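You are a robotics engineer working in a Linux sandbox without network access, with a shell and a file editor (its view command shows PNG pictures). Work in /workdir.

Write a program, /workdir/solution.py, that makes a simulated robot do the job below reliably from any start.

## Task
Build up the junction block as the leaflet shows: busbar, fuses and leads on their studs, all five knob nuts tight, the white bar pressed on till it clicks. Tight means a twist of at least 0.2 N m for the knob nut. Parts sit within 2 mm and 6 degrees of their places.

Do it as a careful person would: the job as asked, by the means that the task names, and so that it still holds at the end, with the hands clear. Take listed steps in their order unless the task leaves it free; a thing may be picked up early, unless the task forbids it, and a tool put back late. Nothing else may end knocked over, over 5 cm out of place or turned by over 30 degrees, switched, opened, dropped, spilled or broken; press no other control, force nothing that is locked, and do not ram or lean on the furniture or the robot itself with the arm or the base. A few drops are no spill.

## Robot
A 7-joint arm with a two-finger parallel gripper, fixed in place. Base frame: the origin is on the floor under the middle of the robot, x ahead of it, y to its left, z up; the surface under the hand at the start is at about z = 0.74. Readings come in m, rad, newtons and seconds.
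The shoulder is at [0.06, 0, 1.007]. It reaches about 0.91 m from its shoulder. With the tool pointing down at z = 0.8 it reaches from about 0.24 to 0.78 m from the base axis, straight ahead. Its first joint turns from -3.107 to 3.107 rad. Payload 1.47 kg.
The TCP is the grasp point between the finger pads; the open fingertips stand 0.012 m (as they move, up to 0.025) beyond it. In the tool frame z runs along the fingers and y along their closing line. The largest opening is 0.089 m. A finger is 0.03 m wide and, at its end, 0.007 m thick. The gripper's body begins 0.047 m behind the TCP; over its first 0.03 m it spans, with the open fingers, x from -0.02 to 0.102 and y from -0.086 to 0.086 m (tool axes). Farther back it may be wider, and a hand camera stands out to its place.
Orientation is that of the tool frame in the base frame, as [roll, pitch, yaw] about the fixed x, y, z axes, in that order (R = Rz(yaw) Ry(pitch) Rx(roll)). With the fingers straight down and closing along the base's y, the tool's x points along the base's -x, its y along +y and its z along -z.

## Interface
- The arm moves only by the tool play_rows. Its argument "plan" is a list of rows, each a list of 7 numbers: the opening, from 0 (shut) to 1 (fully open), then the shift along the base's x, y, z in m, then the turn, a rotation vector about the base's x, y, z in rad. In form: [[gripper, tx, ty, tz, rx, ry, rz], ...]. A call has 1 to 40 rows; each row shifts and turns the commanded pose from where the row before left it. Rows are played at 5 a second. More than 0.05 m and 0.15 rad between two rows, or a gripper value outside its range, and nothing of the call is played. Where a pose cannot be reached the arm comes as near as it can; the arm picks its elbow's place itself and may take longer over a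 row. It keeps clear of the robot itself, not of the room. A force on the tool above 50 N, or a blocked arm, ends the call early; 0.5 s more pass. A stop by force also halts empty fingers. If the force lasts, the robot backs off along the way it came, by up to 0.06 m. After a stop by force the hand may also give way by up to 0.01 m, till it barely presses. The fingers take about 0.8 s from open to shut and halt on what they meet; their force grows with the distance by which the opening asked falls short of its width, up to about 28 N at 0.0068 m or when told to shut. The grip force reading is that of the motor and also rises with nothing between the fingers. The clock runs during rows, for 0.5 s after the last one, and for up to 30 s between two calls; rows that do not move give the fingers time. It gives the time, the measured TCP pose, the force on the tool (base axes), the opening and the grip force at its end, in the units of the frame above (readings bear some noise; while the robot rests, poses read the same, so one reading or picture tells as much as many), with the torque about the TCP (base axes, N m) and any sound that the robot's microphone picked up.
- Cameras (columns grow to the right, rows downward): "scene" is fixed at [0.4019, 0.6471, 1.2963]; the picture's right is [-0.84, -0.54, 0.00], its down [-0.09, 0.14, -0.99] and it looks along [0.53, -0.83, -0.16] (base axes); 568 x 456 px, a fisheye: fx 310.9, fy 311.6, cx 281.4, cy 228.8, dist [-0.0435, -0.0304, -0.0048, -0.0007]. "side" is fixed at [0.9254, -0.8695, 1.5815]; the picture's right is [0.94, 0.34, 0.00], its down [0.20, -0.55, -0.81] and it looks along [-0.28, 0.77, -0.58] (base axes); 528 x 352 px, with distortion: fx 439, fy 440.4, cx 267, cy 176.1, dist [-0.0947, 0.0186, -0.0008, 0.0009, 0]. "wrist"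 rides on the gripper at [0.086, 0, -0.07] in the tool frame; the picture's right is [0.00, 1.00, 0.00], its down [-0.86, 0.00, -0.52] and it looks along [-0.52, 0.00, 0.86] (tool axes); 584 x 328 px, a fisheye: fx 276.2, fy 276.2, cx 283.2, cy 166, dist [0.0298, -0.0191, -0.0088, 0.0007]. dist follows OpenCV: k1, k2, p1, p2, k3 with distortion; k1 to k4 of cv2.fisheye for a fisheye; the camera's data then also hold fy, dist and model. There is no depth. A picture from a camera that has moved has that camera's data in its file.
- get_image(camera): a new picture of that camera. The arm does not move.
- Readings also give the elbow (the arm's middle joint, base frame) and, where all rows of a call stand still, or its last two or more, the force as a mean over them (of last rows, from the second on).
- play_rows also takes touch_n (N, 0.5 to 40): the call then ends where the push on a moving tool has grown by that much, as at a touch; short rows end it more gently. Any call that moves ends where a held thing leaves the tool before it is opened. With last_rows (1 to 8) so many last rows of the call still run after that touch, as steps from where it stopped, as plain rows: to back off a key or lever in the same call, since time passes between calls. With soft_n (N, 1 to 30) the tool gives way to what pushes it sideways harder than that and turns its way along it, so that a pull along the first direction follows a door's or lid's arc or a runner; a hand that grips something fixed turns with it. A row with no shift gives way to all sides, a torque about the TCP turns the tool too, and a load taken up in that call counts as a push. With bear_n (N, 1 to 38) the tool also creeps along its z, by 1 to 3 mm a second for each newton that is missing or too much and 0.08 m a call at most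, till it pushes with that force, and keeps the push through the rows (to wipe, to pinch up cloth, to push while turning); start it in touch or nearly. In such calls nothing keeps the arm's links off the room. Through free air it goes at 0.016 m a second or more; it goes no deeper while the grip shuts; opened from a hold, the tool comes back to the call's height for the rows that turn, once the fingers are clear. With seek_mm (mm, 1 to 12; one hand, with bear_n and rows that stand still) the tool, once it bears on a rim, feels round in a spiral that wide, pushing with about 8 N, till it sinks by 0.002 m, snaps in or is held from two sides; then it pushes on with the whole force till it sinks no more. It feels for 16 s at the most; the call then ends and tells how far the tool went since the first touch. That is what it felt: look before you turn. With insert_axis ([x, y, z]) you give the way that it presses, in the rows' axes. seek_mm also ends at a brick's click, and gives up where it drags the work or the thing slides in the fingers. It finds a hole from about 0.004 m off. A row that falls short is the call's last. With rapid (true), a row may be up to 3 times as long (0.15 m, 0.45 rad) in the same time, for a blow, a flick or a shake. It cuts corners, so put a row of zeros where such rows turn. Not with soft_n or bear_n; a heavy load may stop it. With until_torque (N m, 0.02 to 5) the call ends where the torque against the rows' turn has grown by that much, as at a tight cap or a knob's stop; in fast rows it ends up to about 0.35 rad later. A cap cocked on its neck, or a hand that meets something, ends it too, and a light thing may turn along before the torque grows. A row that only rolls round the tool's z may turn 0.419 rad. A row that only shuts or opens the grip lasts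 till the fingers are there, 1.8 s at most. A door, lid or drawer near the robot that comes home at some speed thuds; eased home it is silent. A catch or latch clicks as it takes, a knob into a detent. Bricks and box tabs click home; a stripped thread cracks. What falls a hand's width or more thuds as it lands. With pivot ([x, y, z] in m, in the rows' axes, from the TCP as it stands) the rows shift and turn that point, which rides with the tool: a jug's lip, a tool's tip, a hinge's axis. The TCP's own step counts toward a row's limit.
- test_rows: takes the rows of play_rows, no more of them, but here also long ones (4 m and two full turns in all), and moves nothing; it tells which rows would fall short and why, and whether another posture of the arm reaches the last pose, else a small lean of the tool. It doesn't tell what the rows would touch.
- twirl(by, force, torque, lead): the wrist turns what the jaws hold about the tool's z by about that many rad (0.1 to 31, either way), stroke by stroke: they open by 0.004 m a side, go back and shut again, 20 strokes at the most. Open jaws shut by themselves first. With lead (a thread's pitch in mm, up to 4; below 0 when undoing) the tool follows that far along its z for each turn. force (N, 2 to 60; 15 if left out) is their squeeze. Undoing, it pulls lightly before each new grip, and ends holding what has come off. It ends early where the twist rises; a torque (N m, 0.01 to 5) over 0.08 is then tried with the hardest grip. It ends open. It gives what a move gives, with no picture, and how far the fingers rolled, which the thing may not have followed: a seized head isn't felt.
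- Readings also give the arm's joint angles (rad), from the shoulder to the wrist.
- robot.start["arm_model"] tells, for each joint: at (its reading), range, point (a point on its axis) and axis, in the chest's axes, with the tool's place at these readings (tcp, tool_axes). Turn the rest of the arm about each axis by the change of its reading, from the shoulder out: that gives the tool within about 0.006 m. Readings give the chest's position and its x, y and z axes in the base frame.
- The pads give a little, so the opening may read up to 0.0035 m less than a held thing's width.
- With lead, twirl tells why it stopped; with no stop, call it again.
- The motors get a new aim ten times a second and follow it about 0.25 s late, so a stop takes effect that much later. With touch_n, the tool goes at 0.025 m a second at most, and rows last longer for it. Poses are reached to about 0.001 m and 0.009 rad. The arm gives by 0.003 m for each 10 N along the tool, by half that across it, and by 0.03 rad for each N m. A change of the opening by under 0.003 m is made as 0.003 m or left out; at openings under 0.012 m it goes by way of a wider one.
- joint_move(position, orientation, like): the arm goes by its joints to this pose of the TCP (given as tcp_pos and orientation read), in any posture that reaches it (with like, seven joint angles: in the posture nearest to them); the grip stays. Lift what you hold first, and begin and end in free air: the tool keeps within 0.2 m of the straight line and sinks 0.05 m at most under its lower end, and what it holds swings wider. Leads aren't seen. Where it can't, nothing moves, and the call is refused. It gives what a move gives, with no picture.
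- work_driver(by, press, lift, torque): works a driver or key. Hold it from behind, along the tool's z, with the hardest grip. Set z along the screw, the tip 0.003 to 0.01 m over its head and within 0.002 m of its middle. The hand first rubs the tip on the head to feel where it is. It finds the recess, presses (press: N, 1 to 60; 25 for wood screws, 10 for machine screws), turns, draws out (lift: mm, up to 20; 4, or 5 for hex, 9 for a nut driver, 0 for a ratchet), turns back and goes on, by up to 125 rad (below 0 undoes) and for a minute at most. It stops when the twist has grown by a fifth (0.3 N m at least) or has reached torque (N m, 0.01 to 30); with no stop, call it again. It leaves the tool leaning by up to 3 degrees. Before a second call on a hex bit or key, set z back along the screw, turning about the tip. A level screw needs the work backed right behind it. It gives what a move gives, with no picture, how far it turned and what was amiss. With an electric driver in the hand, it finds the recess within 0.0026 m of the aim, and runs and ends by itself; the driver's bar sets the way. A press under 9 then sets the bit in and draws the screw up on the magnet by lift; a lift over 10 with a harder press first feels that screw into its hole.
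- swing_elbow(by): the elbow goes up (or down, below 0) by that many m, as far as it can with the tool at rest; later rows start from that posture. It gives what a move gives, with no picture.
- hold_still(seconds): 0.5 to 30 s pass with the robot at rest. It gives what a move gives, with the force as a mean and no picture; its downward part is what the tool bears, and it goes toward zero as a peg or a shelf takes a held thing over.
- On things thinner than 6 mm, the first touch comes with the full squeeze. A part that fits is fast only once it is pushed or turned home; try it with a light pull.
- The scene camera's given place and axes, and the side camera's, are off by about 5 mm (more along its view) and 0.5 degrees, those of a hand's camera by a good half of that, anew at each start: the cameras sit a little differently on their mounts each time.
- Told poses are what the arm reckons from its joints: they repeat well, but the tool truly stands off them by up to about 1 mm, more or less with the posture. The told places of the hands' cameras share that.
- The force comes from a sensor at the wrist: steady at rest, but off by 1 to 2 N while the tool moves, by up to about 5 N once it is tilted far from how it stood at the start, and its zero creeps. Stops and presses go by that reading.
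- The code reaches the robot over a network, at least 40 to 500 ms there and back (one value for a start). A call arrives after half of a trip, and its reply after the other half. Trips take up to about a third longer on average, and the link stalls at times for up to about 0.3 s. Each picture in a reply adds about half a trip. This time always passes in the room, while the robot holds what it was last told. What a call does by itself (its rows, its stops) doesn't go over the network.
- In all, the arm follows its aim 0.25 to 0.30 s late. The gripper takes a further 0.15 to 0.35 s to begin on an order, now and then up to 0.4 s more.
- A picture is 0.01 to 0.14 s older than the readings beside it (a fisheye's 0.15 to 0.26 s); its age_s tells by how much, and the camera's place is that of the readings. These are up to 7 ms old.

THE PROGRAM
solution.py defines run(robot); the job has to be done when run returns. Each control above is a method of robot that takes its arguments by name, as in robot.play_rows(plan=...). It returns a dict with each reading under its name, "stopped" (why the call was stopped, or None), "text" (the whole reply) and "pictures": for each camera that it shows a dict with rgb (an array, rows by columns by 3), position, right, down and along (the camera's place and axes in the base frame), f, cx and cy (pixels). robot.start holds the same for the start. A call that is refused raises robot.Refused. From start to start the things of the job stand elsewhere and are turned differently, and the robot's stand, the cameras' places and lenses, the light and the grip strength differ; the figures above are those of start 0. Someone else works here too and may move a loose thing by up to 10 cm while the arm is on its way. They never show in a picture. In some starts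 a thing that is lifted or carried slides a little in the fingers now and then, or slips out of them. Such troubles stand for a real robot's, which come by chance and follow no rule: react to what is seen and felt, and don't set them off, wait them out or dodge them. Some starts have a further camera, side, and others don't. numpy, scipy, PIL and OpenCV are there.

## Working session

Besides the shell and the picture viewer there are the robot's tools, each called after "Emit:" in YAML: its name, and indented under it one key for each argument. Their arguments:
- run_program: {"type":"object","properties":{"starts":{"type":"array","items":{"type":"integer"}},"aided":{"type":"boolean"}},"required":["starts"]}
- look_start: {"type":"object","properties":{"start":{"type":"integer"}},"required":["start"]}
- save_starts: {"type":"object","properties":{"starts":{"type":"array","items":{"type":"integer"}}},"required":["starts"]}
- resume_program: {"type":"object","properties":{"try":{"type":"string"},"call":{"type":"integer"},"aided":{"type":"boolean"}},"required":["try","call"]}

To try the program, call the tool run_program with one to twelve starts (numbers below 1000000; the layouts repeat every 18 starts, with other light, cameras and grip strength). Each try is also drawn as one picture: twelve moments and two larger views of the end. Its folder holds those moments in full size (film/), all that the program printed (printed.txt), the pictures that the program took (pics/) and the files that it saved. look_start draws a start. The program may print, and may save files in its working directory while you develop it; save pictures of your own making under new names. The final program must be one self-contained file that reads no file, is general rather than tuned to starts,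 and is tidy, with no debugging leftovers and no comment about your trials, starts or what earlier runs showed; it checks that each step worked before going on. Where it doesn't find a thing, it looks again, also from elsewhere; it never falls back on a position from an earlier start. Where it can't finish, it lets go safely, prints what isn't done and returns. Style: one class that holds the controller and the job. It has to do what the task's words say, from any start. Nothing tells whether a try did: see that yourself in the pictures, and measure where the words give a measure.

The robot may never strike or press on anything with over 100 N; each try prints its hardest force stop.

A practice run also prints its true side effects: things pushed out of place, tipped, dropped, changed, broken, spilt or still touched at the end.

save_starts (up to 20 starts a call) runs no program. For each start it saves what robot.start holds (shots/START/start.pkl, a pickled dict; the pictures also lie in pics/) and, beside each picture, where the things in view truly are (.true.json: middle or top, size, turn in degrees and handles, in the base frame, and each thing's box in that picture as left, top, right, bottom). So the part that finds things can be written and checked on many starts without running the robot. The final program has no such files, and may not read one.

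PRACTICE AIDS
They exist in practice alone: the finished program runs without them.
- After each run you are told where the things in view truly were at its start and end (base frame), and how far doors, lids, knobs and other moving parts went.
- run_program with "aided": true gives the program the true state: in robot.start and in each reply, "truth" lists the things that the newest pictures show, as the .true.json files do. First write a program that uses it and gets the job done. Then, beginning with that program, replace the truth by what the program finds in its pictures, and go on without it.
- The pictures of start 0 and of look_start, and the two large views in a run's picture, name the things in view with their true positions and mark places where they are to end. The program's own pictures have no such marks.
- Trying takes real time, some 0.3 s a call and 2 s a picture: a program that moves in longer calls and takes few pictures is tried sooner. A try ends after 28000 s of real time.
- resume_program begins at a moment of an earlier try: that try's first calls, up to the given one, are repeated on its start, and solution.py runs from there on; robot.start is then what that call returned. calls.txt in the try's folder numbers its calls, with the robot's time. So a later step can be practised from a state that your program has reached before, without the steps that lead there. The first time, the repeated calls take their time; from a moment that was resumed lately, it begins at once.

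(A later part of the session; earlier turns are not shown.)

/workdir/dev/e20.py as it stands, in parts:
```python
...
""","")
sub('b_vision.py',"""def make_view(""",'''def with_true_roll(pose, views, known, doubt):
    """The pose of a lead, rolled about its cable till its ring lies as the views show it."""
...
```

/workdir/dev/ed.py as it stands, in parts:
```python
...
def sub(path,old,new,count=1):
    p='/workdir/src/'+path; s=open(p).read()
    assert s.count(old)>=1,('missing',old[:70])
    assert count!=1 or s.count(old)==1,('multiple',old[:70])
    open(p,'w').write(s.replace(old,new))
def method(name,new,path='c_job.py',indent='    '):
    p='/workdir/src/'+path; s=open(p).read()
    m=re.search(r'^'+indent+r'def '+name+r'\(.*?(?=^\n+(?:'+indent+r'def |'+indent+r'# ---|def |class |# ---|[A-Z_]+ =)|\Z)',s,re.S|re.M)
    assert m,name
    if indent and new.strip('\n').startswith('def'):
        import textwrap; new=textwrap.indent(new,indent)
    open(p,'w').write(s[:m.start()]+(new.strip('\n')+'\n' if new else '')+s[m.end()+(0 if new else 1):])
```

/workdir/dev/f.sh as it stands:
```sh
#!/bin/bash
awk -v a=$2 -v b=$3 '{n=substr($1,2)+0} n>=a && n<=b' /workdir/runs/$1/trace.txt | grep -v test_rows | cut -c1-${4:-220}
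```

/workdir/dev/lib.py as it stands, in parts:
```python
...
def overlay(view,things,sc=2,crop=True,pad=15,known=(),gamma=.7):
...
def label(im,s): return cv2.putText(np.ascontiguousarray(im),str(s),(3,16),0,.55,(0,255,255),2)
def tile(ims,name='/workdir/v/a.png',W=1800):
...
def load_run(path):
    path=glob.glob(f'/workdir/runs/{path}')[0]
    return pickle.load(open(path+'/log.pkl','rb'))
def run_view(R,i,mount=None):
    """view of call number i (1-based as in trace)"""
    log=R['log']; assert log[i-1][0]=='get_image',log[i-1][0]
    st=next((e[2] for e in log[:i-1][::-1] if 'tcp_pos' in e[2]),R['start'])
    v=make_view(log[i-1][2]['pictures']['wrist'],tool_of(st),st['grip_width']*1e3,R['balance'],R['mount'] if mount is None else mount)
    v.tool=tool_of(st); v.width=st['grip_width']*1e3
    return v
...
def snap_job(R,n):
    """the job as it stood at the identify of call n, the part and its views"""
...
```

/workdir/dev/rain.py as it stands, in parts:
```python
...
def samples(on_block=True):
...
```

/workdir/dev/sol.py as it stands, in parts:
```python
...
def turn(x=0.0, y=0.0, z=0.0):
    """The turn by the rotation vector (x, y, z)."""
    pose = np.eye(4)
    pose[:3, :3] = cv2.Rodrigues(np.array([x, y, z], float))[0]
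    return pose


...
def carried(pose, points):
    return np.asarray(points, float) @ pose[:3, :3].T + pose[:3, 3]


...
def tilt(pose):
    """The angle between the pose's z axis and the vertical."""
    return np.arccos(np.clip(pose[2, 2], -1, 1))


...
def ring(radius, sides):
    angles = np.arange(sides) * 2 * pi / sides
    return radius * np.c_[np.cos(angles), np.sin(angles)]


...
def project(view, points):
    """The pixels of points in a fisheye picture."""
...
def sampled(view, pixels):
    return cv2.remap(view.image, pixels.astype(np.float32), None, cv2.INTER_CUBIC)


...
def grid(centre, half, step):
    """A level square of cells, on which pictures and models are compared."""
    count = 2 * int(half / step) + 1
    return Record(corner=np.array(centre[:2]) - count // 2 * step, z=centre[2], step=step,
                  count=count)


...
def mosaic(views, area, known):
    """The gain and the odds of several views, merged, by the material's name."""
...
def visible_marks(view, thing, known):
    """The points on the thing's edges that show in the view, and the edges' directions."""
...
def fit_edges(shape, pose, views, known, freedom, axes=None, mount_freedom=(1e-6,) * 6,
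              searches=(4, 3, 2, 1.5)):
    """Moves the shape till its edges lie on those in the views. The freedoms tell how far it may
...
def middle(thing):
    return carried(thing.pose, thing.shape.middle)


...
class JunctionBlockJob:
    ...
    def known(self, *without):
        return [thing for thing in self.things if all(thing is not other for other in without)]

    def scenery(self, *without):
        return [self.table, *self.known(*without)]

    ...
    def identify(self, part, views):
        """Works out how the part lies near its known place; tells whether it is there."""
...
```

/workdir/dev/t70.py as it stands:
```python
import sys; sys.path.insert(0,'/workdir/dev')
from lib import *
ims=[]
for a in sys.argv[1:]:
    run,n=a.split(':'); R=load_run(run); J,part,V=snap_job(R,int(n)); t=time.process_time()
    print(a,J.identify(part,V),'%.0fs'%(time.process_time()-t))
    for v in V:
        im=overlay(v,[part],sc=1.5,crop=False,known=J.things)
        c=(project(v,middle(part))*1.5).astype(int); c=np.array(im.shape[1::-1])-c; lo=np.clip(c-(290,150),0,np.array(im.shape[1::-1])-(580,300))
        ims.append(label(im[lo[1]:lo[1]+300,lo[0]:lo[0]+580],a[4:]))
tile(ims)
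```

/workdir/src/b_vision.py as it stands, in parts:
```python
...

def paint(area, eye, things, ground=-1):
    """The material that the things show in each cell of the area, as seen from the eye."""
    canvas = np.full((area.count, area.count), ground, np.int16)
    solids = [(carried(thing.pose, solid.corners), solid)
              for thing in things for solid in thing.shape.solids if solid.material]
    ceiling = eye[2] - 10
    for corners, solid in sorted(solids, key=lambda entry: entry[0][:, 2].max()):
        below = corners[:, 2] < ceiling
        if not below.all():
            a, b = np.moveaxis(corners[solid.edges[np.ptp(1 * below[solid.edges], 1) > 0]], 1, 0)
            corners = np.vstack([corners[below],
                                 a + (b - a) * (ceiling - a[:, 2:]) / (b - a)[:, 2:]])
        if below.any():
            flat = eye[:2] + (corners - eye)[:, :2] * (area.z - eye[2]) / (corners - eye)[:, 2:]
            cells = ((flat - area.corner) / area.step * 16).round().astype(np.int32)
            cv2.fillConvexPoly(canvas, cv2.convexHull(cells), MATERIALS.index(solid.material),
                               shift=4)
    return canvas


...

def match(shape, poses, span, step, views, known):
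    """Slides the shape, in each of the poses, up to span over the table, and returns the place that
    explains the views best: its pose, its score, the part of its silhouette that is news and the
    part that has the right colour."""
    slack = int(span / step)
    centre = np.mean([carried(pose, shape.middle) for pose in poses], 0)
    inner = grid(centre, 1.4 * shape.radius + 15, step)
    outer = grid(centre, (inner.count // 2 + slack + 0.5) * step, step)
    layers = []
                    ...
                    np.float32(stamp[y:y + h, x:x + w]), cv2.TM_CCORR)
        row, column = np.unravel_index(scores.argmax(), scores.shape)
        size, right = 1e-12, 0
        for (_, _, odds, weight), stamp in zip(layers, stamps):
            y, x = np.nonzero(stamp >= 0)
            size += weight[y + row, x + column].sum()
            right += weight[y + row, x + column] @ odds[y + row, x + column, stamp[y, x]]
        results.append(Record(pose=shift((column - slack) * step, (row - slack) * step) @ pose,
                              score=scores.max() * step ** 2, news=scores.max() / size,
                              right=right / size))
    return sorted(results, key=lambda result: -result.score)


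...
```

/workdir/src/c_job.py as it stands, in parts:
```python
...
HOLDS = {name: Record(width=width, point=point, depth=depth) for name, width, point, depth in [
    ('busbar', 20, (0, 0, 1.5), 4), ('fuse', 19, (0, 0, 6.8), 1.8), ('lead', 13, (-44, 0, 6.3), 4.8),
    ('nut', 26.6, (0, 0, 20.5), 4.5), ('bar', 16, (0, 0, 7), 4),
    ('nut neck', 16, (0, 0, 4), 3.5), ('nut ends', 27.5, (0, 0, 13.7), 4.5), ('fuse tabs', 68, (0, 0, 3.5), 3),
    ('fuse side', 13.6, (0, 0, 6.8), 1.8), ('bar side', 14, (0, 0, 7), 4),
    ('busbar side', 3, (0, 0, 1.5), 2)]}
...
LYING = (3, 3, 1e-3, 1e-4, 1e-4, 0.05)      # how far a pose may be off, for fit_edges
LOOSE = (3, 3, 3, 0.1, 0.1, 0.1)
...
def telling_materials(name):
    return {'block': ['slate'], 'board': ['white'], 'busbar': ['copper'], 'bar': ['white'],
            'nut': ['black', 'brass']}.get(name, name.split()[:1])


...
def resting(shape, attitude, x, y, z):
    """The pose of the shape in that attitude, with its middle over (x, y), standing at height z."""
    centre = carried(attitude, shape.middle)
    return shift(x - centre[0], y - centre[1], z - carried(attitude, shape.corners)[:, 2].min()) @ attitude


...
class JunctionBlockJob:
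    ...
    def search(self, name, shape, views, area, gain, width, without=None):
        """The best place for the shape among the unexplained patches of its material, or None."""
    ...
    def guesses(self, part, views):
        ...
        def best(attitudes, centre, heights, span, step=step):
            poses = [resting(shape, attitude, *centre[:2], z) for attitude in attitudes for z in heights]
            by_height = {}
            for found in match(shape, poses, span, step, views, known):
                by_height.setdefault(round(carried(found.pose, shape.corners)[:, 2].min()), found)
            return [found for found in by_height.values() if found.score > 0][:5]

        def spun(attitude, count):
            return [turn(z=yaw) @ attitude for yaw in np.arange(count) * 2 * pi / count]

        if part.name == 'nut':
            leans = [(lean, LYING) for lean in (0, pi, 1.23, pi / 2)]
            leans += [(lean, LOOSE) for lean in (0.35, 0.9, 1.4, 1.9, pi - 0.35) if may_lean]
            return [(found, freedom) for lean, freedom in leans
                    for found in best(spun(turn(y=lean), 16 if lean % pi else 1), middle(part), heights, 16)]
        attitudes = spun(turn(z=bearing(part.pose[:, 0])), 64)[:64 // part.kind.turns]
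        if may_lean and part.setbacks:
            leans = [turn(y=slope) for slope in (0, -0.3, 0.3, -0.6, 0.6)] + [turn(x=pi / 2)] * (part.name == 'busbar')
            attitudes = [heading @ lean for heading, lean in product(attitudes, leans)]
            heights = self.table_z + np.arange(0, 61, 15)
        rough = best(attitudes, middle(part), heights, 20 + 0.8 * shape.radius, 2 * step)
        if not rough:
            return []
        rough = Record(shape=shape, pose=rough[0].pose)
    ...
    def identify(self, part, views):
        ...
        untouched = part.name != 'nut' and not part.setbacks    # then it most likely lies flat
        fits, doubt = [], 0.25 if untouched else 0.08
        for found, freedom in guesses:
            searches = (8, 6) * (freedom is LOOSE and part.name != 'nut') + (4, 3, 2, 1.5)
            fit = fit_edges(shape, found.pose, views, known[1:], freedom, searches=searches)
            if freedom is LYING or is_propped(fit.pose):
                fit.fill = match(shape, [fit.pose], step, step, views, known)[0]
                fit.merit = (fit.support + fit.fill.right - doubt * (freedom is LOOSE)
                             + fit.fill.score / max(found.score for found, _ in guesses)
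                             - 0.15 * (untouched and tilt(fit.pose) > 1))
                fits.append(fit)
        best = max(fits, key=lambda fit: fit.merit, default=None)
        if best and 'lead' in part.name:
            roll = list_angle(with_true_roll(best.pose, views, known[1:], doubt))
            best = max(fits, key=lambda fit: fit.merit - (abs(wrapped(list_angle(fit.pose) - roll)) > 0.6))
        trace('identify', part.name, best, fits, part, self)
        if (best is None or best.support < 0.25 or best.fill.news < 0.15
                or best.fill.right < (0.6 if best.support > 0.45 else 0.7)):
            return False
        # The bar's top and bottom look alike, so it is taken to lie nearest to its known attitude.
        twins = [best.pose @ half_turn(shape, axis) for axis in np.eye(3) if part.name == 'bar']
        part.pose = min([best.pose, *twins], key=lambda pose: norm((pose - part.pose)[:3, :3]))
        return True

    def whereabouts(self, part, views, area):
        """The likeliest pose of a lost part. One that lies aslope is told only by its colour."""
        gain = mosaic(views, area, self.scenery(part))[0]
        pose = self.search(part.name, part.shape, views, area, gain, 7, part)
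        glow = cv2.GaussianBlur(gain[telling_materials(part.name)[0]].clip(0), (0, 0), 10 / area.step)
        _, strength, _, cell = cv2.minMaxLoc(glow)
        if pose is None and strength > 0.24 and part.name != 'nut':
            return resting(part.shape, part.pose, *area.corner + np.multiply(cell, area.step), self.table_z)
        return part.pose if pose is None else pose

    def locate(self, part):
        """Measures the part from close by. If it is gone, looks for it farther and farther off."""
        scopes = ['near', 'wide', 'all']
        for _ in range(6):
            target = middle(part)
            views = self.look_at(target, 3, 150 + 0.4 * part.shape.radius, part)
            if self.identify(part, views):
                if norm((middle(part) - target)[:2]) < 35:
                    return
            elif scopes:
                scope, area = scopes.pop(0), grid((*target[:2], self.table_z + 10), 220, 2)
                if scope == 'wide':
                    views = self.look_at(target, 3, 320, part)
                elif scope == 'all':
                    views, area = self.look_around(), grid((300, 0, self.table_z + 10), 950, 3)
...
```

```bash
cd /workdir && cat > dev/t80.py <<'EOF'
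import sys; sys.path.insert(0,'/workdir/dev')
from lib import *
R=load_run('060_start150'); ims=[]
for n,h in ((334,337),(362,365)):
    J,part,V=snap_job(R,n); J.identify(part,V)
    v=run_view(R,h); ims.append(label(overlay(v,[part],sc=1.5,crop=False,known=J.things),h))
tile(ims)
EOF
OMP_NUM_THREADS=1 timeout 200 python3 dev/t80.py
```

```text
  identify nut (array([392.4,  12.1, 753.8]), 'tilt 0 sup 0.37 right 0.90 news 0.83') [(0, 740, 0.37, 2.22), (7, 741, 0.38, 2.11), (46, 748, 0.33, 1.93), (77, 751, 0.2, 1.7)]
  identify nut (array([392.4,  12.6, 753.7]), 'tilt 0 sup 0.42 right 0.89 news 0.82') [(0, 740, 0.42, 2.26), (8, 741, 0.39, 2.13), (45, 747, 0.32, 1.93), (83, 754, 0.21, 1.76)]
```

View /workdir/v/a.png

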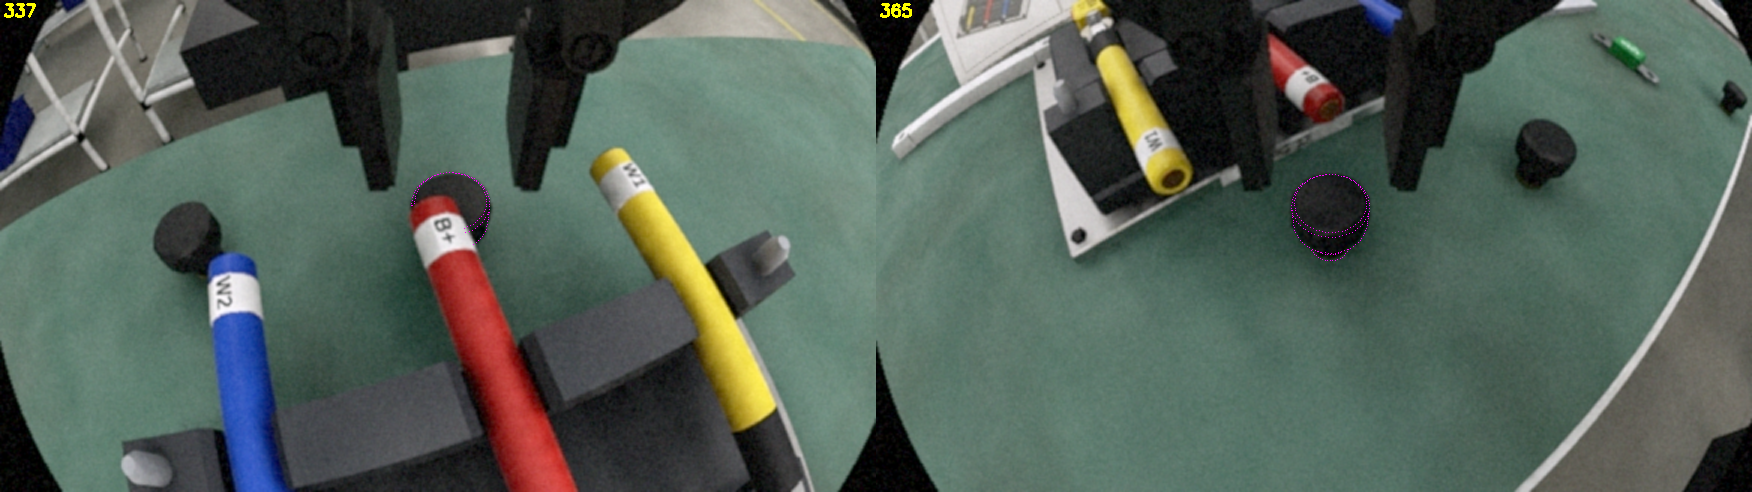

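```bash
cd /workdir && dev/f.sh 060_start157 340 470 200; echo; dev/f.sh 060_start160 270 360 200; echo; dev/f.sh 060_start154 300 380 200
```

```text
#342 t=758 identify nut at [680.5  24.2 754.5] yaw 0 tilt 0.0 list 0 sup 0.40 right 0.92 news 0.85 [(0, 2.26), (70, 1.61), (90, 1.59)] TRUE [-0.5  0.8 -0.5] tilt 0
#345 t=762 hover [-0.09 -0.75  0.  ] sup 0.55 right 0.92 cost 0.0 state [  0.04 620.99 781.2    1.24   0.     0.  ] q7 -1.105
#348 t=770 gripped short 0.0 F=[-0.3  0.1  0.3] Tz=0.01 w=26.7 
#349 t=770 reference [0.0 0.2 -0.0 | [-0.  0. -0.]] 0.31  w=26.7 TRUE [ 1.6 -0.   0.5] tilt 0
#354 DROP nut over [-110.  -98.]
#354 PRINT nut: dropped (practice)
#365 t=803 identify nut at [ 521.7 -236.9  762.5] yaw -0 tilt 0.0 list 0 sup 0.42 right 0.97 news 0.62 [(0, 2.34), (12, 2.2), (11, 2.2)] TRUE [ 0.3  1.9 -0.5] tilt 0
#368 t=811 hover [-0.65  0.31  0.  ] sup 0.54 right 0.99 cost 2.3 state [ -0.47 518.92 789.2   -1.24   0.     0.  ] q7 1.157
#371 t=818 gripped short 0.0 F=[-0.2  0.   0.2] Tz=0.00 w=26.7 
#372 t=818 reference [-0.4 0.1 -0.0 | [ 0.  0. -0.]] 0.20  w=26.7 TRUE [-1.9 -0.1  0.4] tilt 0
#377 DROP nut over [-120.   31.]
#377 PRINT nut: dropped (practice)
#388 t=852 identify nut none [] 
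#397 t=869 identify nut none [] 
#415 t=900 identify nut none [] 
#445 t=958 identify nut none [] 
#445 PRINT nut: it was not found
#456 t=980 identify nut at [ 423.3 -170.5  754.5] yaw -1 tilt 0.0 list -0 sup 0.46 right 0.91 news 0.84 [(0, 2.32), (90, 1.7), (70, 1.65)] TRUE [-0.3  0.5 -0.5] tilt 0
#459 t=984 hover [ 0.33 -0.14  0.  ] sup 0.55 right 0.90 cost 0.0 state [ -0.44 401.35 781.2    1.22   0.     0.  ] q7 -1.306
#462 t=992 gripped short 0.0 F=[-0.2  0.4  0.4] Tz=0.00 w=27.2 
#463 t=992 reference [0.3 0.2 -0.0 | [0. 0. 0.]] 0.43  w=27.2 TRUE [ 0.7 -0.3  0.4] tilt 0
#468 DROP nut over [ -96. -110.]
#468 PRINT nut: dropped (practice)

#272 t=482 identify nut at [553.7 475.8 753.2] yaw -0 tilt 0.0 list -0 sup 0.28 right 0.93 news 0.88 [(0, 2.2), (70, 1.65), (89, 1.58)] TRUE [ 0.3 -0.8  0.8] tilt 0
#275 t=486 hover [-0.12 -0.3   0.  ] sup 0.34 right 0.92 cost 0.0 state [  0.77 685.67 779.9   -1.75   0.     0.  ] q7 1.758
#278 t=490 gripped short 0.0 F=[ 0.5 -0.4  1. ] Tz=0.00 w=26.8 
#279 t=490 reference [-0.3 -0.0 -0.0 | [-0. -0.  0.]] 0.23  w=26.8 TRUE [ 0.6  0.4 -0.8] tilt 0
#284 DROP nut over [-48.  -5.]
#284 PRINT nut: dropped (practice)
#295 t=515 identify nut none [] 
#304 t=527 identify nut none [] 
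#322 t=549 identify nut none [] 
#352 t=590 identify nut none [] 
#352 PRINT nut: it was not found

#303 t=556 identify nut at [559.8 -40.2 753.3] yaw -1 tilt 0.0 list -0 sup 0.45 right 0.92 news 0.87 [(0, 2.33), (90, 1.69), (70, 1.65)] TRUE [-0.8 -0.8  0.7] tilt 0
#306 t=559 hover [-0.13 -0.37  0.  ] sup 0.46 right 0.94 cost 0.0 state [ -0.08 501.45 780.     1.43   0.     0.  ] q7 -0.773
#309 t=565 gripped short 0.0 F=[-0.7  0.   0.1] Tz=0.00 w=26.3 
#310 t=565 reference [0.4 -0.0 -0.0 | [ 0. -0. -0.]] 0.35  w=26.3 TRUE [-0.6 -0.6 -0.8] tilt 0
#315 DROP nut over [-21.  24.]
#315 PRINT nut: dropped (practice)
#326 t=590 identify nut at [ 601.3 -282.8  783.2] yaw 1 tilt 0.0 list -0 sup 0.43 right 0.96 news 0.10 [(0, 2.22), (9, 2.09), (10, 2.06)] TRUE [-0.3 -0.2  0.8] tilt 0
#335 t=605 identify nut at [ 601.3 -282.7  783.2] yaw -0 tilt 0.0 list -0 sup 0.42 right 0.96 news 0.10 [(0, 2.21), (10, 2.11), (10, 2.08)] TRUE [-0.3 -0.3  0.8] tilt 0
#353 t=630 identify nut at [ 601.3 -282.8  783.2] yaw 0 tilt 0.0 list -0 sup 0.41 right 0.95 news 0.09 [(0, 2.18), (8, 2.17), (12, 2.09)] TRUE [-0.3 -0.2  0.8] tilt 0
```

```bash
cd /workdir && OMP_NUM_THREADS=1 timeout 300 python3 dev/t70.py 060_start157:388 060_start160:295 060_start154:326
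```

```text
  identify nut None []
060_start157:388 False 2s
  identify nut None []
060_start160:295 False 1s
  identify nut (array([ 601.3, -282.8,  783.2]), 'tilt 0 sup 0.43 right 0.96 news 0.10') [(0, 769, 0.43, 2.22), (9, 770, 0.37, 2.09), (10, 769, 0.4, 2.06), (0, 767, 0.24, 1.7)]
060_start154:326 False 3s
```

View /workdir/v/a.png

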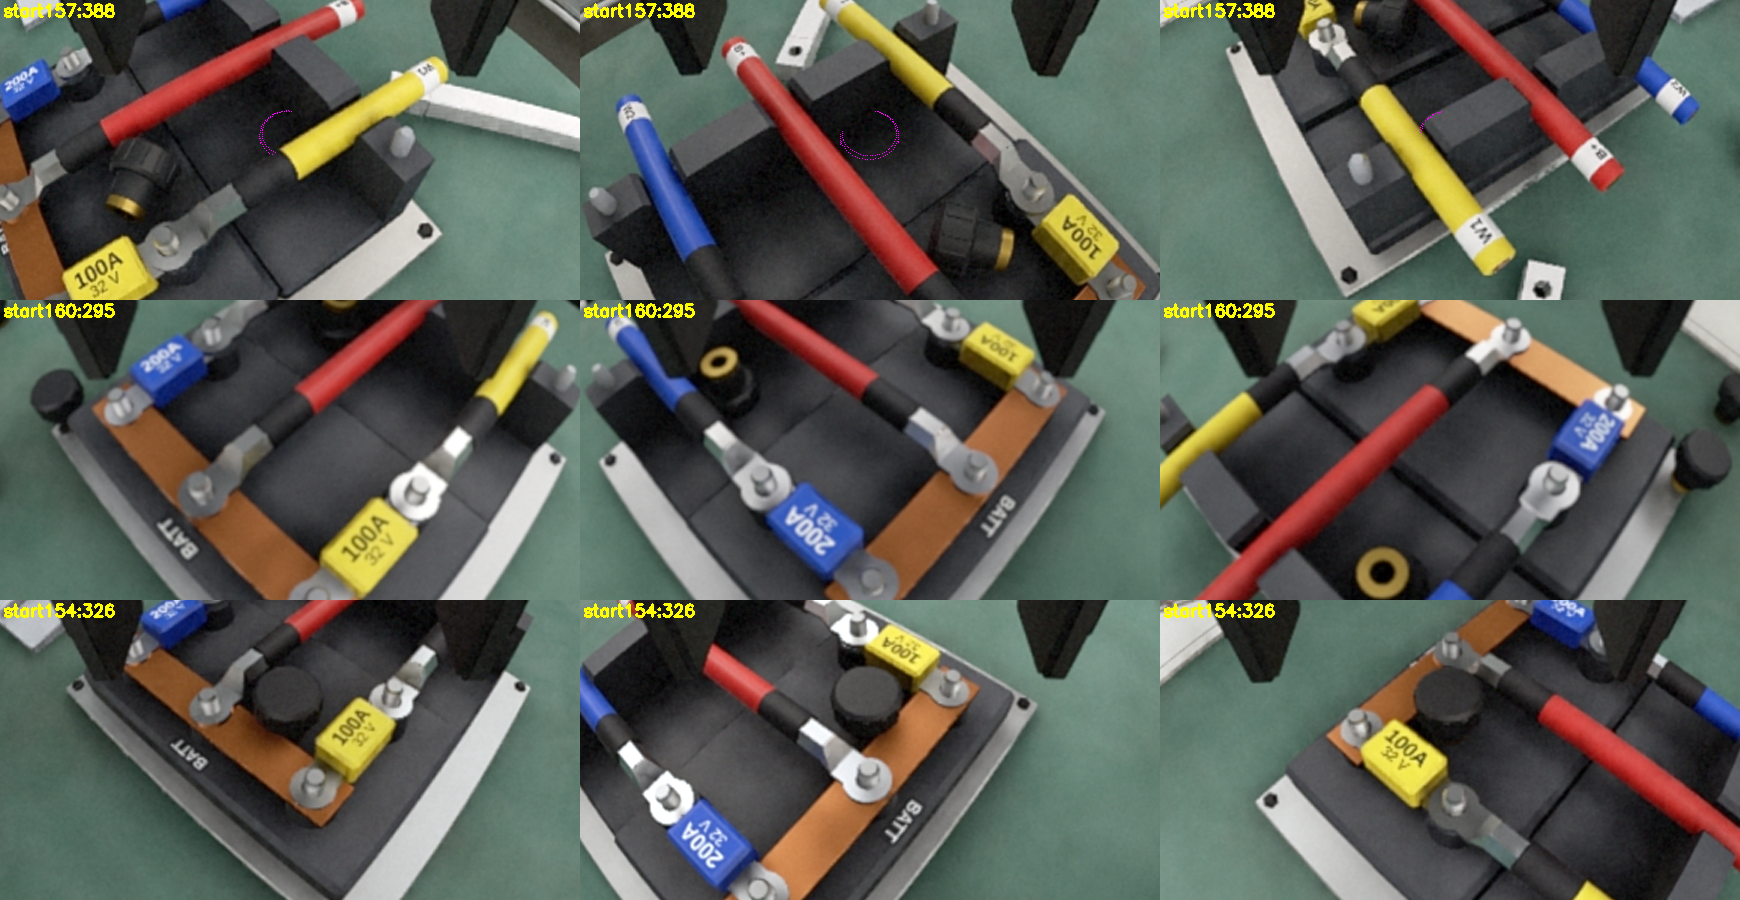

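```bash
cd /workdir && cat dev/rain.py; cat dev/t78.py; ls dev/tests; cat dev/tests/rain.py 2>/dev/null; ls -d runs/047*; cat dev/ed.py
```

```text
import sys; sys.path.insert(0,'/workdir/dev')
from lib import *
sol.trace=lambda *a:None
def samples(on_block=True):
    for d in sorted(glob.glob('/workdir/runs/047*')):
        R=load_run(os.path.basename(d))
        for k,S in enumerate(pickle.load(open(d+'/samples.pkl','rb'))):
            J=job_of(R); shapes={t.name:t.shape for t in J.things}; clut=[t for t in J.things if t.name=='clutter']
            J.things=[J.block]+clut
            for n,p,done in S['things']:
                if n not in('block','clutter'): J.add(n,shapes[n],p).done=done
            part=J.add('nut',SHAPES['nut'],S['guess'].copy()); part.setbacks=1
            a,b,c=S['calls']; im=lambda a,b:[run_view(R,i+1) for i in range(a,b) if R['log'][i][0]=='get_image']
            true=np.array(S['truth']['centre'])*1e3; l=carried(inv(J.block.pose),true)
            if on_block is None or (l[2]>25)==on_block:
                yield Record(name=f'{d[-3:]}.{k}',J=J,part=part,near=im(a,b),over=im(b,c),true=true,local=l.round(),tilt=S['truth']['tilt'])
"""replay identify on all disturbed sightings of runs >=058, compare with truth"""
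import sys,re; sys.path.insert(0,'/workdir/dev')
from lib import *
import sol
got=[]
sol.trace=lambda tag,*a: got.append(a[1])
part_n,parts=int(sys.argv[2]),int(sys.argv[3]); k=0
for p in sorted(glob.glob(f'/workdir/runs/{sys.argv[1]}')):
    run=p.split('/')[3]; R=load_run(run); lines=open(p+'/trace.txt').read().split('\n')
    for n,things,setbacks in R['snap']:
        if not setbacks and len(sys.argv)<5: continue
        k+=1
        if k%parts!=part_n: continue
        J,part,V=snap_job(R,n); t=time.process_time(); ok=J.identify(part,V); b=got[-1]
        truth=next((e[2]['truth'] for e in R['log'][:n][::-1] if e[0]=='get_image' and e[2].get('truth')),[])
        words=part.name.replace('bar','clamp').replace('busclamp','busbar').split()
        cand=[x for x in truth if all(w in x['name'] for w in words) and 'board' not in x['name']]
        old=[l for l in lines if l.startswith(f'#{n} ') and 'identify' in l][0]; m=re.search(r'tilt (\S+) list \S+ sup (\S+) right (\S+).*TRUE (\[.*\])',old)
        s='none'
        if b is not None:
            c=carried(b.pose,part.shape.middle); s='tilt %.0f sup %.2f right %.2f news %.2f'%(np.degrees(tilt(b.pose)),b.support,b.fill.right,b.fill.news)
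            if cand:
                x=min(cand,key=lambda x:norm(1000*np.array(x['centre'])-c)); s+=' err %.0f T %s'%(norm(1000*np.array(x['centre'])-c),x.get('tilt'))
        print(run[4:],n,part.name,'OK ' if ok else 'NO ',s,'%.0fs'%(time.process_time()-t),'| old',m and (m[1],m[2],m[3],round(float(norm(np.array(m[4][1:-1].split(),float))))),flush=True)
bar.txt
common.txt
cur.py
env.py
inject.py
nuts.py
onblock.txt
over.py
rain.py
right.py
right2.py
roll.txt
tip.py


def script(J):
    rng = np.random.default_rng(zlib.crc32(J.robot.start['pictures']['wrist']['rgb'].tobytes()))
    J.take_stock()
    while J.to_do[0][0] != 'nut':
        J.install(*J.to_do[0]); J.to_do.pop(0)
    nuts = [t for t in J.things if t.name == 'nut']
    globals()['SAMPLES_'] = out = []
    for k in rng.permutation(5):
        if not nuts: break
        part = nuts.pop(0); place = J.block.pose @ STEPS[6 + k][1]
        try:
            J.unwind(); J.locate(part)
            if tilt(part.pose) > 0.2: continue
            J.take_hold(part); J.rise(35)
            tools = J.seat_poses(part, place)
            way = tools and next(J.routes(shift(z=16) @ tools[0]), None)
            if not way: J.put_down(); continue
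            fine = [p for a, b in zip([J.aim] + way, way) for p in straight(a, b, 8, 0.14)]
            over = [i for i, p in enumerate(fine) if (lambda q: -145 < q[0] < 25 and abs(q[1]) < 88 and q[2] > 100)(carried(inv(J.block.pose), p[:3, 3]))]
            n = int(rng.choice(over))
            J.play(fine[:n + 1], still=1)
            before = [(t.name, t.pose.copy(), t.done) for t in J.things if t is not part]
            J.set_opening(J.width + 14); J.width = 0
            J.let_go(); guess = part.pose.copy(); J.rise(30)
            a = len(LOG)
            J.look_at(middle(part), 3, 158, part); b = len(LOG)
            J.look_over_block(); c = len(LOG)
            T = {tuple(x['centre']): x for e in LOG[a:] if e[0] == 'get_image' for x in e[2]['truth'] or [] if 'knob' in x['name']}
            T = [x for x in T.values() if all(norm(1000 * np.array(x['centre']) - middle(t)) > 8 for t in J.things if t.name == 'nut' and t is not part)]
            x = min(T, key=lambda x: norm(1000 * np.array(x['centre']) - middle(part)), default=None)
            say('SAMPLE', carried(inv(J.block.pose), fine[n][:3, 3]).round(), x and (carried(inv(J.block.pose), 1000 * np.array(x['centre'])).round(), x['tilt']))
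            out.append(dict(things=before, guess=guess, calls=(a, b, c), truth=x))
            if x:
                att = turn(y=np.radians(x['tilt'])); part.pose = shift(*1000 * np.array(x['centre']) - carried(att, part.shape.middle)) @ att
        except RuntimeError as e:
            say('ERR', e); J.let_go()
    pickle.dump(out, open('samples.pkl', 'wb'))
runs/047_start114
runs/047_start117
runs/047_start119
runs/047_start120
runs/047_start121
runs/047_start122
runs/047_start123
runs/047_start124
import re
def sub(path,old,new,count=1):
    p='/workdir/src/'+path; s=open(p).read()
    assert s.count(old)>=1,('missing',old[:70])
    assert count!=1 or s.count(old)==1,('multiple',old[:70])
    open(p,'w').write(s.replace(old,new))
def method(name,new,path='c_job.py',indent='    '):
    p='/workdir/src/'+path; s=open(p).read()
    m=re.search(r'^'+indent+r'def '+name+r'\(.*?(?=^\n+(?:'+indent+r'def |'+indent+r'# ---|def |class |# ---|[A-Z_]+ =)|\Z)',s,re.S|re.M)
    assert m,name
    if indent and new.strip('\n').startswith('def'):
        import textwrap; new=textwrap.indent(new,indent)
    open(p,'w').write(s[:m.start()]+(new.strip('\n')+'\n' if new else '')+s[m.end()+(0 if new else 1):])
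```

```bash
cd /workdir && cat > dev/t81.py <<'EOF'
import sys; sys.path.insert(0,'/workdir/dev')
from rain import *
def cases():
    for S in samples(): yield S
    for run,n in (('060_start157',388),('060_start160',295),('060_start154',326)):
        R=load_run(run); J,part,V=snap_job(R,n)
        truth=next((e[2]['truth'] for e in R['log'][:n][::-1] if e[0]=='get_image' and e[2].get('truth')),[])
        x=min((x for x in truth if 'knob' in x['name']),key=lambda x:norm(1000*np.array(x['centre'])-middle(J.block)))
        true=np.array(x['centre'])*1e3
        yield Record(name=f'{run[-3:]}:{n}',J=J,part=part,near=V,over=V,true=true,local=carried(inv(J.block.pose),true).round(),tilt=x['tilt'])
def cells(area):
    x, y = np.meshgrid(*(area.corner[:, None] + np.arange(area.count) * area.step))
    return np.dstack([x, y, np.full_like(x, area.z)])
def roundness(views, area, radius,cap=0.06):
    total=0
    for view in views:
        flat=np.log(sampled(view,project(view,cells(area))).clip(0).sum(2)+30)
        down,right=np.gradient(cv2.GaussianBlur(flat,(0,0),0.8))
        for x,y in ring(1,24):
            across=np.minimum(abs(x*right+y*down),cap)-np.minimum(abs(x*down-y*right),cap)
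            total=total+np.roll(across,np.round(np.array([-y,-x])*radius/area.step).astype(int),(0,1))
    return total/len(views)/24/cap
def peaks(area,m,k=5):
    m=m.astype(np.float32); top=(m==cv2.dilate(m,np.ones((int(20/area.step),)*2))); P=cells(area)[top]; v=m[top]; o=np.argsort(-v)[:k]
    return P[o],v[o]
if __name__=='__main__':
  for S in cases():
    J=S.J; out=[]
    for V in (S.near,S.over):
        c=carried(J.block.pose,(-60,0,0)); t=time.process_time()
        if S.tilt<20:
            r=[]
            for h in (20.6,30):
                area=grid((*c[:2],J.table_z+h+26.3),130,1); r+=zip(*peaks(area,roundness(V,area,13.2)))
            r.sort(key=lambda e:-e[1])
        else:
            area=grid((*c[:2],J.table_z+42),130,2); gain=mosaic(V,area,J.scenery(S.part))[0]
            r=list(zip(*peaks(area,cv2.GaussianBlur(gain['brass'].clip(0),(0,0),2))))
        out.append(' '.join('%.0f:%.2f'%(norm((p-S.true)[:2]),v) for p,v in r[:4]))
    print(S.name,S.local,S.tilt,'off %.0f'%norm((middle(S.part)-S.true)[:2]),'|',' | '.join(out),'%.1fs'%(time.process_time()-t),flush=True)
EOF
OMP_NUM_THREADS=1 timeout 500 python3 dev/t81.py
```

```text
114.0 [-60.  28.  42.] 72 off 41 | 13:0.39 119:0.24 51:0.04 66:0.04 | 13:0.33 116:0.09 81:0.05 95:0.05 0.1s
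114.1 [-25. -82.  44.] 0 off 1 | 2:0.42 1:0.28 24:0.24 90:0.24 | 3:0.42 2:0.28 140:0.26 25:0.24 0.2s
114.3 [-1. 55. 66.] 0 off 1 | 138:0.34 55:0.29 22:0.24 109:0.24 | 140:0.40 139:0.29 47:0.26 123:0.25 0.2s
114.4 [-1.  0. 67.] 0 off 1 | 86:0.29 47:0.28 58:0.25 24:0.24 | 86:0.40 85:0.25 58:0.24 37:0.24 0.2s
119.2 [-98.  15.  34.] 71 off 32 | 49:0.22 116:0.15 68:0.07 92:0.03 | 63:0.08 86:0.08 95:0.03 41:0.03 0.1s
120.1 [  7. -18.  57.] 0 off 1 | 47:0.29 58:0.29 41:0.28 19:0.27 | 49:0.30 53:0.28 43:0.27 85:0.26 0.2s
120.2 [-43. -22.  44.] 0 off 2 | 2:0.47 8:0.27 48:0.27 38:0.27 | 1:0.57 4:0.35 56:0.30 37:0.27 0.2s
121.0 [-33.  24.  45.] 180 off 31 | 107:0.18 128:0.18 75:0.10 42:0.07 | 3:0.16 113:0.06 32:0.04 83:0.02 0.1s
121.1 [ 22. -69.  44.] 0 off 2 | 1:0.35 50:0.28 51:0.25 12:0.22 | 2:0.44 107:0.30 48:0.25 73:0.24 0.2s
121.2 [-105.  -17.   36.] 90 off 66 | 13:0.24 90:0.14 73:0.12 118:0.10 | 13:0.23 87:0.05 125:0.04 71:0.03 0.1s
121.3 [-100.  -82.   37.] 0 off 1 | 2:0.42 123:0.27 36:0.26 4:0.24 | 122:0.46 1:0.44 123:0.31 77:0.28 0.2s
122.3 [-51.  56.  69.] 0 off 1 | 27:0.30 84:0.29 111:0.26 27:0.25 | 115:0.29 118:0.26 114:0.24 125:0.24 0.2s
123.1 [  6. -79.  45.] 0 off 2 | 2:0.44 95:0.28 8:0.27 98:0.25 | 2:0.49 39:0.26 70:0.24 38:0.24 0.1s
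123.2 [ -1. -56.  67.] 0 off 1 | 22:0.37 19:0.26 84:0.24 54:0.23 | 25:0.27 118:0.26 96:0.24 47:0.24 0.1s
123.3 [-105.  -17.   35.] 71 off 36 | 87:0.24 110:0.14 101:0.10 86:0.05 | 102:0.19 87:0.09 116:0.03 95:0.03 0.1s
124.3 [-30.  28.  43.] 90 off 17 | 110:0.50 172:0.23 49:0.08 79:0.07 | 118:0.13 14:0.12 146:0.10 101:0.07 0.1s
124.4 [  6. -22.  57.] 0 off 1 | 12:0.27 80:0.24 48:0.24 51:0.24 | 44:0.27 49:0.24 66:0.24 86:0.23 0.1s
157:388 [-53.  25.  42.] 90 off 67 | 90:0.22 13:0.16 88:0.12 135:0.04 | 90:0.22 13:0.16 88:0.12 135:0.04 0.0s
160:295 [-113.  -32.   37.] 180 off 70 | 2:0.52 100:0.23 125:0.12 108:0.10 | 2:0.52 100:0.23 125:0.12 108:0.10 0.0s
154:326 [-20.  24.  44.] 0 off 0 | 2:0.45 9:0.30 8:0.29 67:0.27 | 2:0.45 9:0.30 8:0.29 67:0.27 0.1s
```

```bash
cd /workdir && cp -r src old/src_0850 && cat > /tmp/e1.py <<'EOF'
import sys; sys.path.insert(0,'/workdir/dev')
from ed import *
sub('b_vision.py','''def paint(area, eye, things, ground=-1):''','''def cell_points(area):
    x, y = np.meshgrid(*(area.corner[:, None] + np.arange(area.count) * area.step))
    return np.dstack([x, y, np.full_like(x, area.z)])


def paint(area, eye, things, ground=-1):''')
sub('b_vision.py','''    x, y = np.meshgrid(*(area.corner[:, None] + np.arange(area.count) * area.step))
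    points, eye = np.dstack([x, y, np.full_like(x, area.z)]), view.camera[:3, 3]
''','''    points, eye = cell_points(area), view.camera[:3, 3]
''')
sub('b_vision.py','''def match(shape, poses,''','''def peaks(area, layer, count):
    """The points of the area at which the layer is highest, and its height there."""
    layer = np.float32(layer)
    tops = layer == cv2.dilate(layer, np.ones((int(20 / area.step),) * 2))
    return sorted(zip(cell_points(area)[tops], layer[tops]), key=lambda top: -top[1])[:count]


def roundness(views, area, radius):
    """How much each cell looks like the middle of a level disc, however faint."""
    total = 0
    for view in views:
        shade = np.log(sampled(view, project(view, cell_points(area))).clip(0).sum(2) + 30)
        slope = np.dstack(np.gradient(cv2.GaussianBlur(shade, (0, 0), 0.8)))
        for a, b in ring(1, 24):
            across, along = (np.minimum(abs(slope @ way), 0.06) for way in ((a, b), (-b, a)))
            total += np.roll(across - along, [round(c * radius / area.step) for c in (a, b)], (0, 1))
    return total


def match(shape, poses,''')
sub('b_vision.py','''                              score=scores.max() * step ** 2, news=scores.max() / size,
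                              right=right / size))''','''                              score=scores.max() * step ** 2, size=size * step ** 2,
                              news=scores.max() / size, right=right / size))''')
sub('c_job.py','''if found.score > 0][:5]''','''if found.news > -0.1][:5]''')
sub('c_job.py','''            return [(found, freedom) for lean, freedom in leans
                    for found in best(spun(turn(y=lean), 16 if lean % pi else 1), middle(part), heights, 16)]
''','''            return [(found, freedom) for lean, freedom, span in [(0, LYING, 0), *leans]
                    for found in best(spun(turn(y=lean), 16 if lean % pi else 1), middle(part), heights, span)]
''')
sub('c_job.py','''            leans = [(lean, LYING) for lean in (0, pi, 1.23, pi / 2)]
            leans += [(lean, LOOSE) for lean in''','''            leans = [(lean, LYING, 16) for lean in (0, pi, 1.23, pi / 2)]
            leans += [(lean, LOOSE, 16) for lean in''')
sub('c_job.py','''                             + fit.fill.score / max(found.score for found, _ in guesses)
''','''                             + fit.fill.score / max(max(found.score, found.size / 4) for found, _ in guesses)
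''')
sub('c_job.py','''        if (best is None or best.support < 0.25 or best.fill.news < 0.15
                or best.fill.right < (0.6 if best.support > 0.45 else 0.7)):
            return False
''','''        if best is None or best.support < 0.25 or best.fill.right < (0.6 if best.support > 0.45 else 0.7):
            return False
        # A nut on the dark block shows by its edges alone, but so would one that is known already.
        nearest = min(norm(middle(thing) - carried(best.pose, shape.middle)) for thing in known)
        if best.fill.news < 0.15 and (part.name != 'nut' or best.support < 0.33 or nearest < 22):
            return False
''')
method('whereabouts','''
def whereabouts(self, part, views, area):
    """The likeliest pose of a lost part. One that lies aslope is told only by its colour."""
    gain = mosaic(views, area, self.scenery(part))[0]
    pose = self.search(part.name, part.shape, views, area, gain, 7, part)
    glow = cv2.GaussianBlur(gain[telling_materials(part.name)[0]].clip(0), (0, 0), 10 / area.step)
    (spot, strength), = peaks(area, glow, 1)
    if pose is None and strength > 0.24 and part.name != 'nut':
        return resting(part.shape, part.pose, *spot[:2], self.table_z)
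    return part.pose if pose is None else pose

def find_on_block(self, nut, views):
    """Looks for a lost nut on the dark block, where brass glints or a round top shows."""
    low, high = (grid((*middle(self.block)[:2], self.table_z + z), 130, 1) for z in (45, 54))
    glint = cv2.GaussianBlur(mosaic(views, low, self.scenery(nut))[0]['brass'].clip(0), (0, 0), 4)
    spots = peaks(low, glint, 4) + [top for area in (low, high) for top in peaks(
        area, roundness(views, area, HOLDS['nut'].width / 2), 6)]
    last_seen = nut.pose
    for spot, _ in spots:
        nut.pose = resting(nut.shape, np.eye(4), *spot[:2], self.table_z)
        if self.identify(nut, views):
            return nut.pose
    return last_seen
''')
EOF
python3 /tmp/e1.py
cat > dev/t82.py <<'EOF'
import sys; sys.path.insert(0,'/workdir/dev')
from t81 import *
got=[]
sol.trace=lambda tag,*a: got.append(a[1])
def desc(b,S): return 'none' if b is None else 'err %.0f tilt %.0f sup %.2f right %.2f news %.2f'%(norm(carried(b.pose,S.part.shape.middle)-S.true),np.degrees(tilt(b.pose)),b.support,b.fill.right,b.fill.news)
for i,S in enumerate(cases()):
    if i%2!=int(sys.argv[1]): continue
    J=S.J; t=time.process_time(); ok=J.identify(S.part,S.near); s=f'near {ok} '+desc(got[-1],S)
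    if not ok or len(sys.argv)>2:
        got.clear(); p=S.part.pose; q=J.find_on_block(S.part,S.over)
        s+=f' || block {q is not p} after {len(got)} '+desc(got[-1],S)+' worst false '+str(max([(round(float(b.support),2),round(float(b.fill.news),2)) for b in got[:-1] if b],default=None))
    print(S.name,S.local,S.tilt,s,'%.0fs'%(time.process_time()-t),flush=True)
EOF
(OMP_NUM_THREADS=1 timeout 550 python3 dev/t82.py 0 x > /tmp/a0 2>&1 & OMP_NUM_THREADS=1 timeout 550 python3 dev/t82.py 1 x > /tmp/a1 2>&1; wait); sort /tmp/a0 /tmp/a1
```

```text
114.0 [-60.  28.  42.] 72 near False err 26 tilt 70 sup 0.09 right 0.94 news 0.02 || block False after 16 err 86 tilt 17 sup 0.04 right 0.96 news -0.02 worst false (0.26, 0.06) 62s
114.1 [-25. -82.  44.] 0 near True err 1 tilt 0 sup 0.36 right 0.97 news 0.20 || block True after 9 err 2 tilt 0 sup 0.48 right 0.91 news 0.38 worst false (0.28, 0.14) 43s
114.3 [-1. 55. 66.] 0 near True err 1 tilt 0 sup 0.39 right 0.92 news 0.58 || block True after 3 err 1 tilt 0 sup 0.40 right 0.91 news 0.60 worst false (0.25, 0.15) 24s
114.4 [-1.  0. 67.] 0 near True err 1 tilt 0 sup 0.30 right 0.94 news 0.45 || block True after 2 err 1 tilt 0 sup 0.34 right 0.93 news 0.64 worst false (0.28, 0.15) 21s
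119.2 [-98.  15.  34.] 71 near False err 24 tilt 0 sup 0.07 right 0.95 news -0.02 || block False after 16 none worst false (0.18, -0.02) 90s
120.1 [  7. -18.  57.] 0 near True err 1 tilt 0 sup 0.33 right 0.95 news 0.59 || block True after 15 err 1 tilt 0 sup 0.34 right 0.93 news 0.65 worst false (0.08, -0.03) 80s
120.2 [-43. -22.  44.] 0 near True err 2 tilt 0 sup 0.33 right 0.96 news -0.02 || block False after 16 err 104 tilt 50 sup 0.06 right 0.93 news -0.03 worst false (0.25, -0.01) 88s
121.0 [-33.  24.  45.] 180 near False err 18 tilt 90 sup 0.14 right 0.84 news 0.02 || block True after 1 err 3 tilt 172 sup 0.33 right 0.86 news 0.20 worst false None 13s
121.1 [ 22. -69.  44.] 0 near True err 2 tilt 0 sup 0.35 right 0.91 news 0.29 || block True after 11 err 1 tilt 0 sup 0.45 right 0.92 news 0.68 worst false (0.49, 0.03) 81s
121.2 [-105.  -17.   36.] 90 near False err 57 tilt 0 sup 0.07 right 0.96 news -0.02 || block False after 16 err 44 tilt 23 sup 0.06 right 0.95 news -0.04 worst false (0.58, -0.02) 85s
121.3 [-100.  -82.   37.] 0 near True err 2 tilt 0 sup 0.28 right 0.97 news 0.18 || block True after 5 err 2 tilt 0 sup 0.39 right 0.91 news 0.42 worst false (0.07, 0.04) 34s
122.3 [-51.  56.  69.] 0 near True err 2 tilt 0 sup 0.28 right 0.92 news 0.29 || block True after 3 err 1 tilt 0 sup 0.40 right 0.92 news 0.43 worst false (0.32, 0.14) 30s
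123.1 [  6. -79.  45.] 0 near True err 3 tilt 0 sup 0.32 right 0.93 news 0.40 || block True after 11 err 2 tilt 0 sup 0.49 right 0.91 news 0.46 worst false (0.47, 0.09) 81s
123.2 [ -1. -56.  67.] 0 near True err 2 tilt 0 sup 0.28 right 0.94 news 0.48 || block True after 2 err 2 tilt 0 sup 0.42 right 0.92 news 0.49 worst false (0.06, -0.1) 25s
124.3 [-30.  28.  43.] 90 near False err 1 tilt 90 sup 0.27 right 0.91 news 0.02 || block False after 16 err 70 tilt 0 sup 0.08 right 0.97 news -0.02 worst false (0.33, 0.03) 87s
154:326 [-20.  24.  44.] 0 near True err 1 tilt 0 sup 0.43 right 0.96 news 0.10 || block True after 1 err 156 tilt 108 sup 1.00 right 0.81 news -0.07 worst false None 10s
157:388 [-53.  25.  42.] 90 near False err 52 tilt 0 sup 0.11 right 0.94 news -0.04 || block False after 16 err 57 tilt 0 sup 0.10 right 0.84 news -0.08 worst false (0.31, -0.0) 76s
```

```bash
cd /workdir && cat /tmp/a0 /tmp/a1 | grep -v '^1' | head; cat > dev/t83.py <<'EOF'
import sys; sys.path.insert(0,'/workdir/dev')
from t81 import *
ims=[]
for S in cases():
    if not 20<S.tilt<150: continue
    J=S.J; part=S.part; V=S.over; shape=part.shape; known=J.scenery(part)
    z=round(S.true[2]-13.4-J.table_z); z=J.table_z+(30 if z>26 else 20.6)
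    poses=[resting(shape,turn(z=k*pi/8)@turn(y=l),*S.true[:2]+(6,6),z) for k in range(16) for l in (1.23,pi/2)]
    t=time.process_time(); F=match(shape,poses,16,.8,V,known); t1=time.process_time()-t
    print(S.name,S.local,S.tilt,'%.1fs'%t1)
    out=[]; t=time.process_time()
    for f in F[:8]:
        fit=fit_edges(shape,f.pose,V,known[1:],LYING); n=sum(len(visible_marks(v,Record(shape=shape,pose=fit.pose),known[1:])) for v in V)
        out.append('%.0f>%.0f n%.2f s%.2f/%d'%(norm(carried(f.pose,shape.middle)-S.true),norm(carried(fit.pose,shape.middle)-S.true),f.news,fit.support,n))
    print('   ',' | '.join(out),'%.1fs'%(time.process_time()-t))
    best=None
    for k in range(24):
      for l in (1.23,pi/2):
        p=resting(shape,turn(z=k*pi/12)@turn(y=l),*S.true[:2],z); fit=fit_edges(shape,p,V,known[1:],LYING)
        if best is None or fit.support>best.support: best=fit
    f=match(shape,[best.pose],1,1,V,known)[0]
    print('    at truth: sup %.2f news %.2f right %.2f'%(best.support,f.news,f.right))
    part.pose=best.pose
    for v in V:
        im=overlay(v,[part],sc=2,crop=False,known=J.things); c=(project(v,middle(part))*2).astype(int); c=np.array(im.shape[1::-1])-c; lo=np.clip(c-(110,100),0,np.array(im.shape[1::-1])-(220,200))
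        ims.append(label(im[lo[1]:lo[1]+200,lo[0]:lo[0]+220],S.name))
tile(ims)
EOF
OMP_NUM_THREADS=1 timeout 550 python3 dev/t83.py
```

```text
114.0 [-60.  28.  42.] 72 0.2s
    1>0 n0.07 s0.26/1169 | 1>1 n0.04 s0.10/1132 | 2>2 n0.04 s0.20/1173 | 2>3 n0.03 s0.11/1154 | 2>3 n0.02 s0.14/1126 | 24>23 n0.01 s0.11/841 | 2>3 n0.00 s0.12/1110 | 24>24 n-0.01 s0.11/955 0.8s
    at truth: sup 0.26 news 0.06 right 0.96
119.2 [-98.  15.  34.] 71 0.2s
    24>24 n-0.06 s0.10/950 | 25>27 n-0.06 s0.10/964 | 24>22 n-0.06 s0.07/1031 | 25>26 n-0.06 s0.08/936 | 26>26 n-0.06 s0.09/1004 | 25>25 n-0.07 s0.06/1025 | 26>27 n-0.07 s0.08/935 | 25>26 n-0.07 s0.07/1030 0.8s
    at truth: sup 0.27 news -0.12 right 0.85
121.2 [-105.  -17.   36.] 90 0.2s
    10>8 n-0.05 s0.11/1098 | 11>11 n-0.06 s0.11/995 | 10>10 n-0.07 s0.12/1138 | 10>9 n-0.07 s0.15/1088 | 10>11 n-0.07 s0.07/993 | 10>10 n-0.07 s0.08/1078 | 11>11 n-0.09 s0.11/1057 | 14>15 n-0.09 s0.07/1066 0.8s
    at truth: sup 0.23 news -0.13 right 0.74
123.3 [-105.  -17.   35.] 71 0.2s
    14>13 n-0.08 s0.06/1104 | 14>13 n-0.08 s0.09/1096 | 14>13 n-0.08 s0.09/1137 | 14>12 n-0.09 s0.11/1100 | 14>14 n-0.09 s0.05/1105 | 14>13 n-0.09 s0.06/1058 | 13>13 n-0.09 s0.06/1166 | 14>14 n-0.09 s0.05/1194 0.8s
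    at truth: sup 0.25 news -0.19 right 0.75
124.3 [-30.  28.  43.] 90 0.2s
    1>2 n0.03 s0.32/1093 | 3>2 n0.02 s0.15/1066 | 5>5 n0.02 s0.15/1107 | 2>2 n0.01 s0.25/1058 | 11>10 n0.00 s0.17/1119 | 11>11 n-0.01 s0.15/1042 | 1>3 n-0.01 s0.22/1092 | 2>1 n-0.01 s0.15/1095 0.7s
    at truth: sup 0.32 news 0.03 right 0.93
157:388 [-53.  25.  42.] 90 0.1s
    2>1 n0.05 s0.20/823 | 3>2 n0.04 s0.31/837 | 1>3 n0.01 s0.16/855 | 4>5 n0.01 s0.16/891 | 2>3 n0.00 s0.17/798 | 4>5 n0.00 s0.15/840 | 6>6 n-0.01 s0.19/705 | 7>7 n-0.01 s0.19/781 0.5s
    at truth: sup 0.31 news 0.03 right 0.91
```

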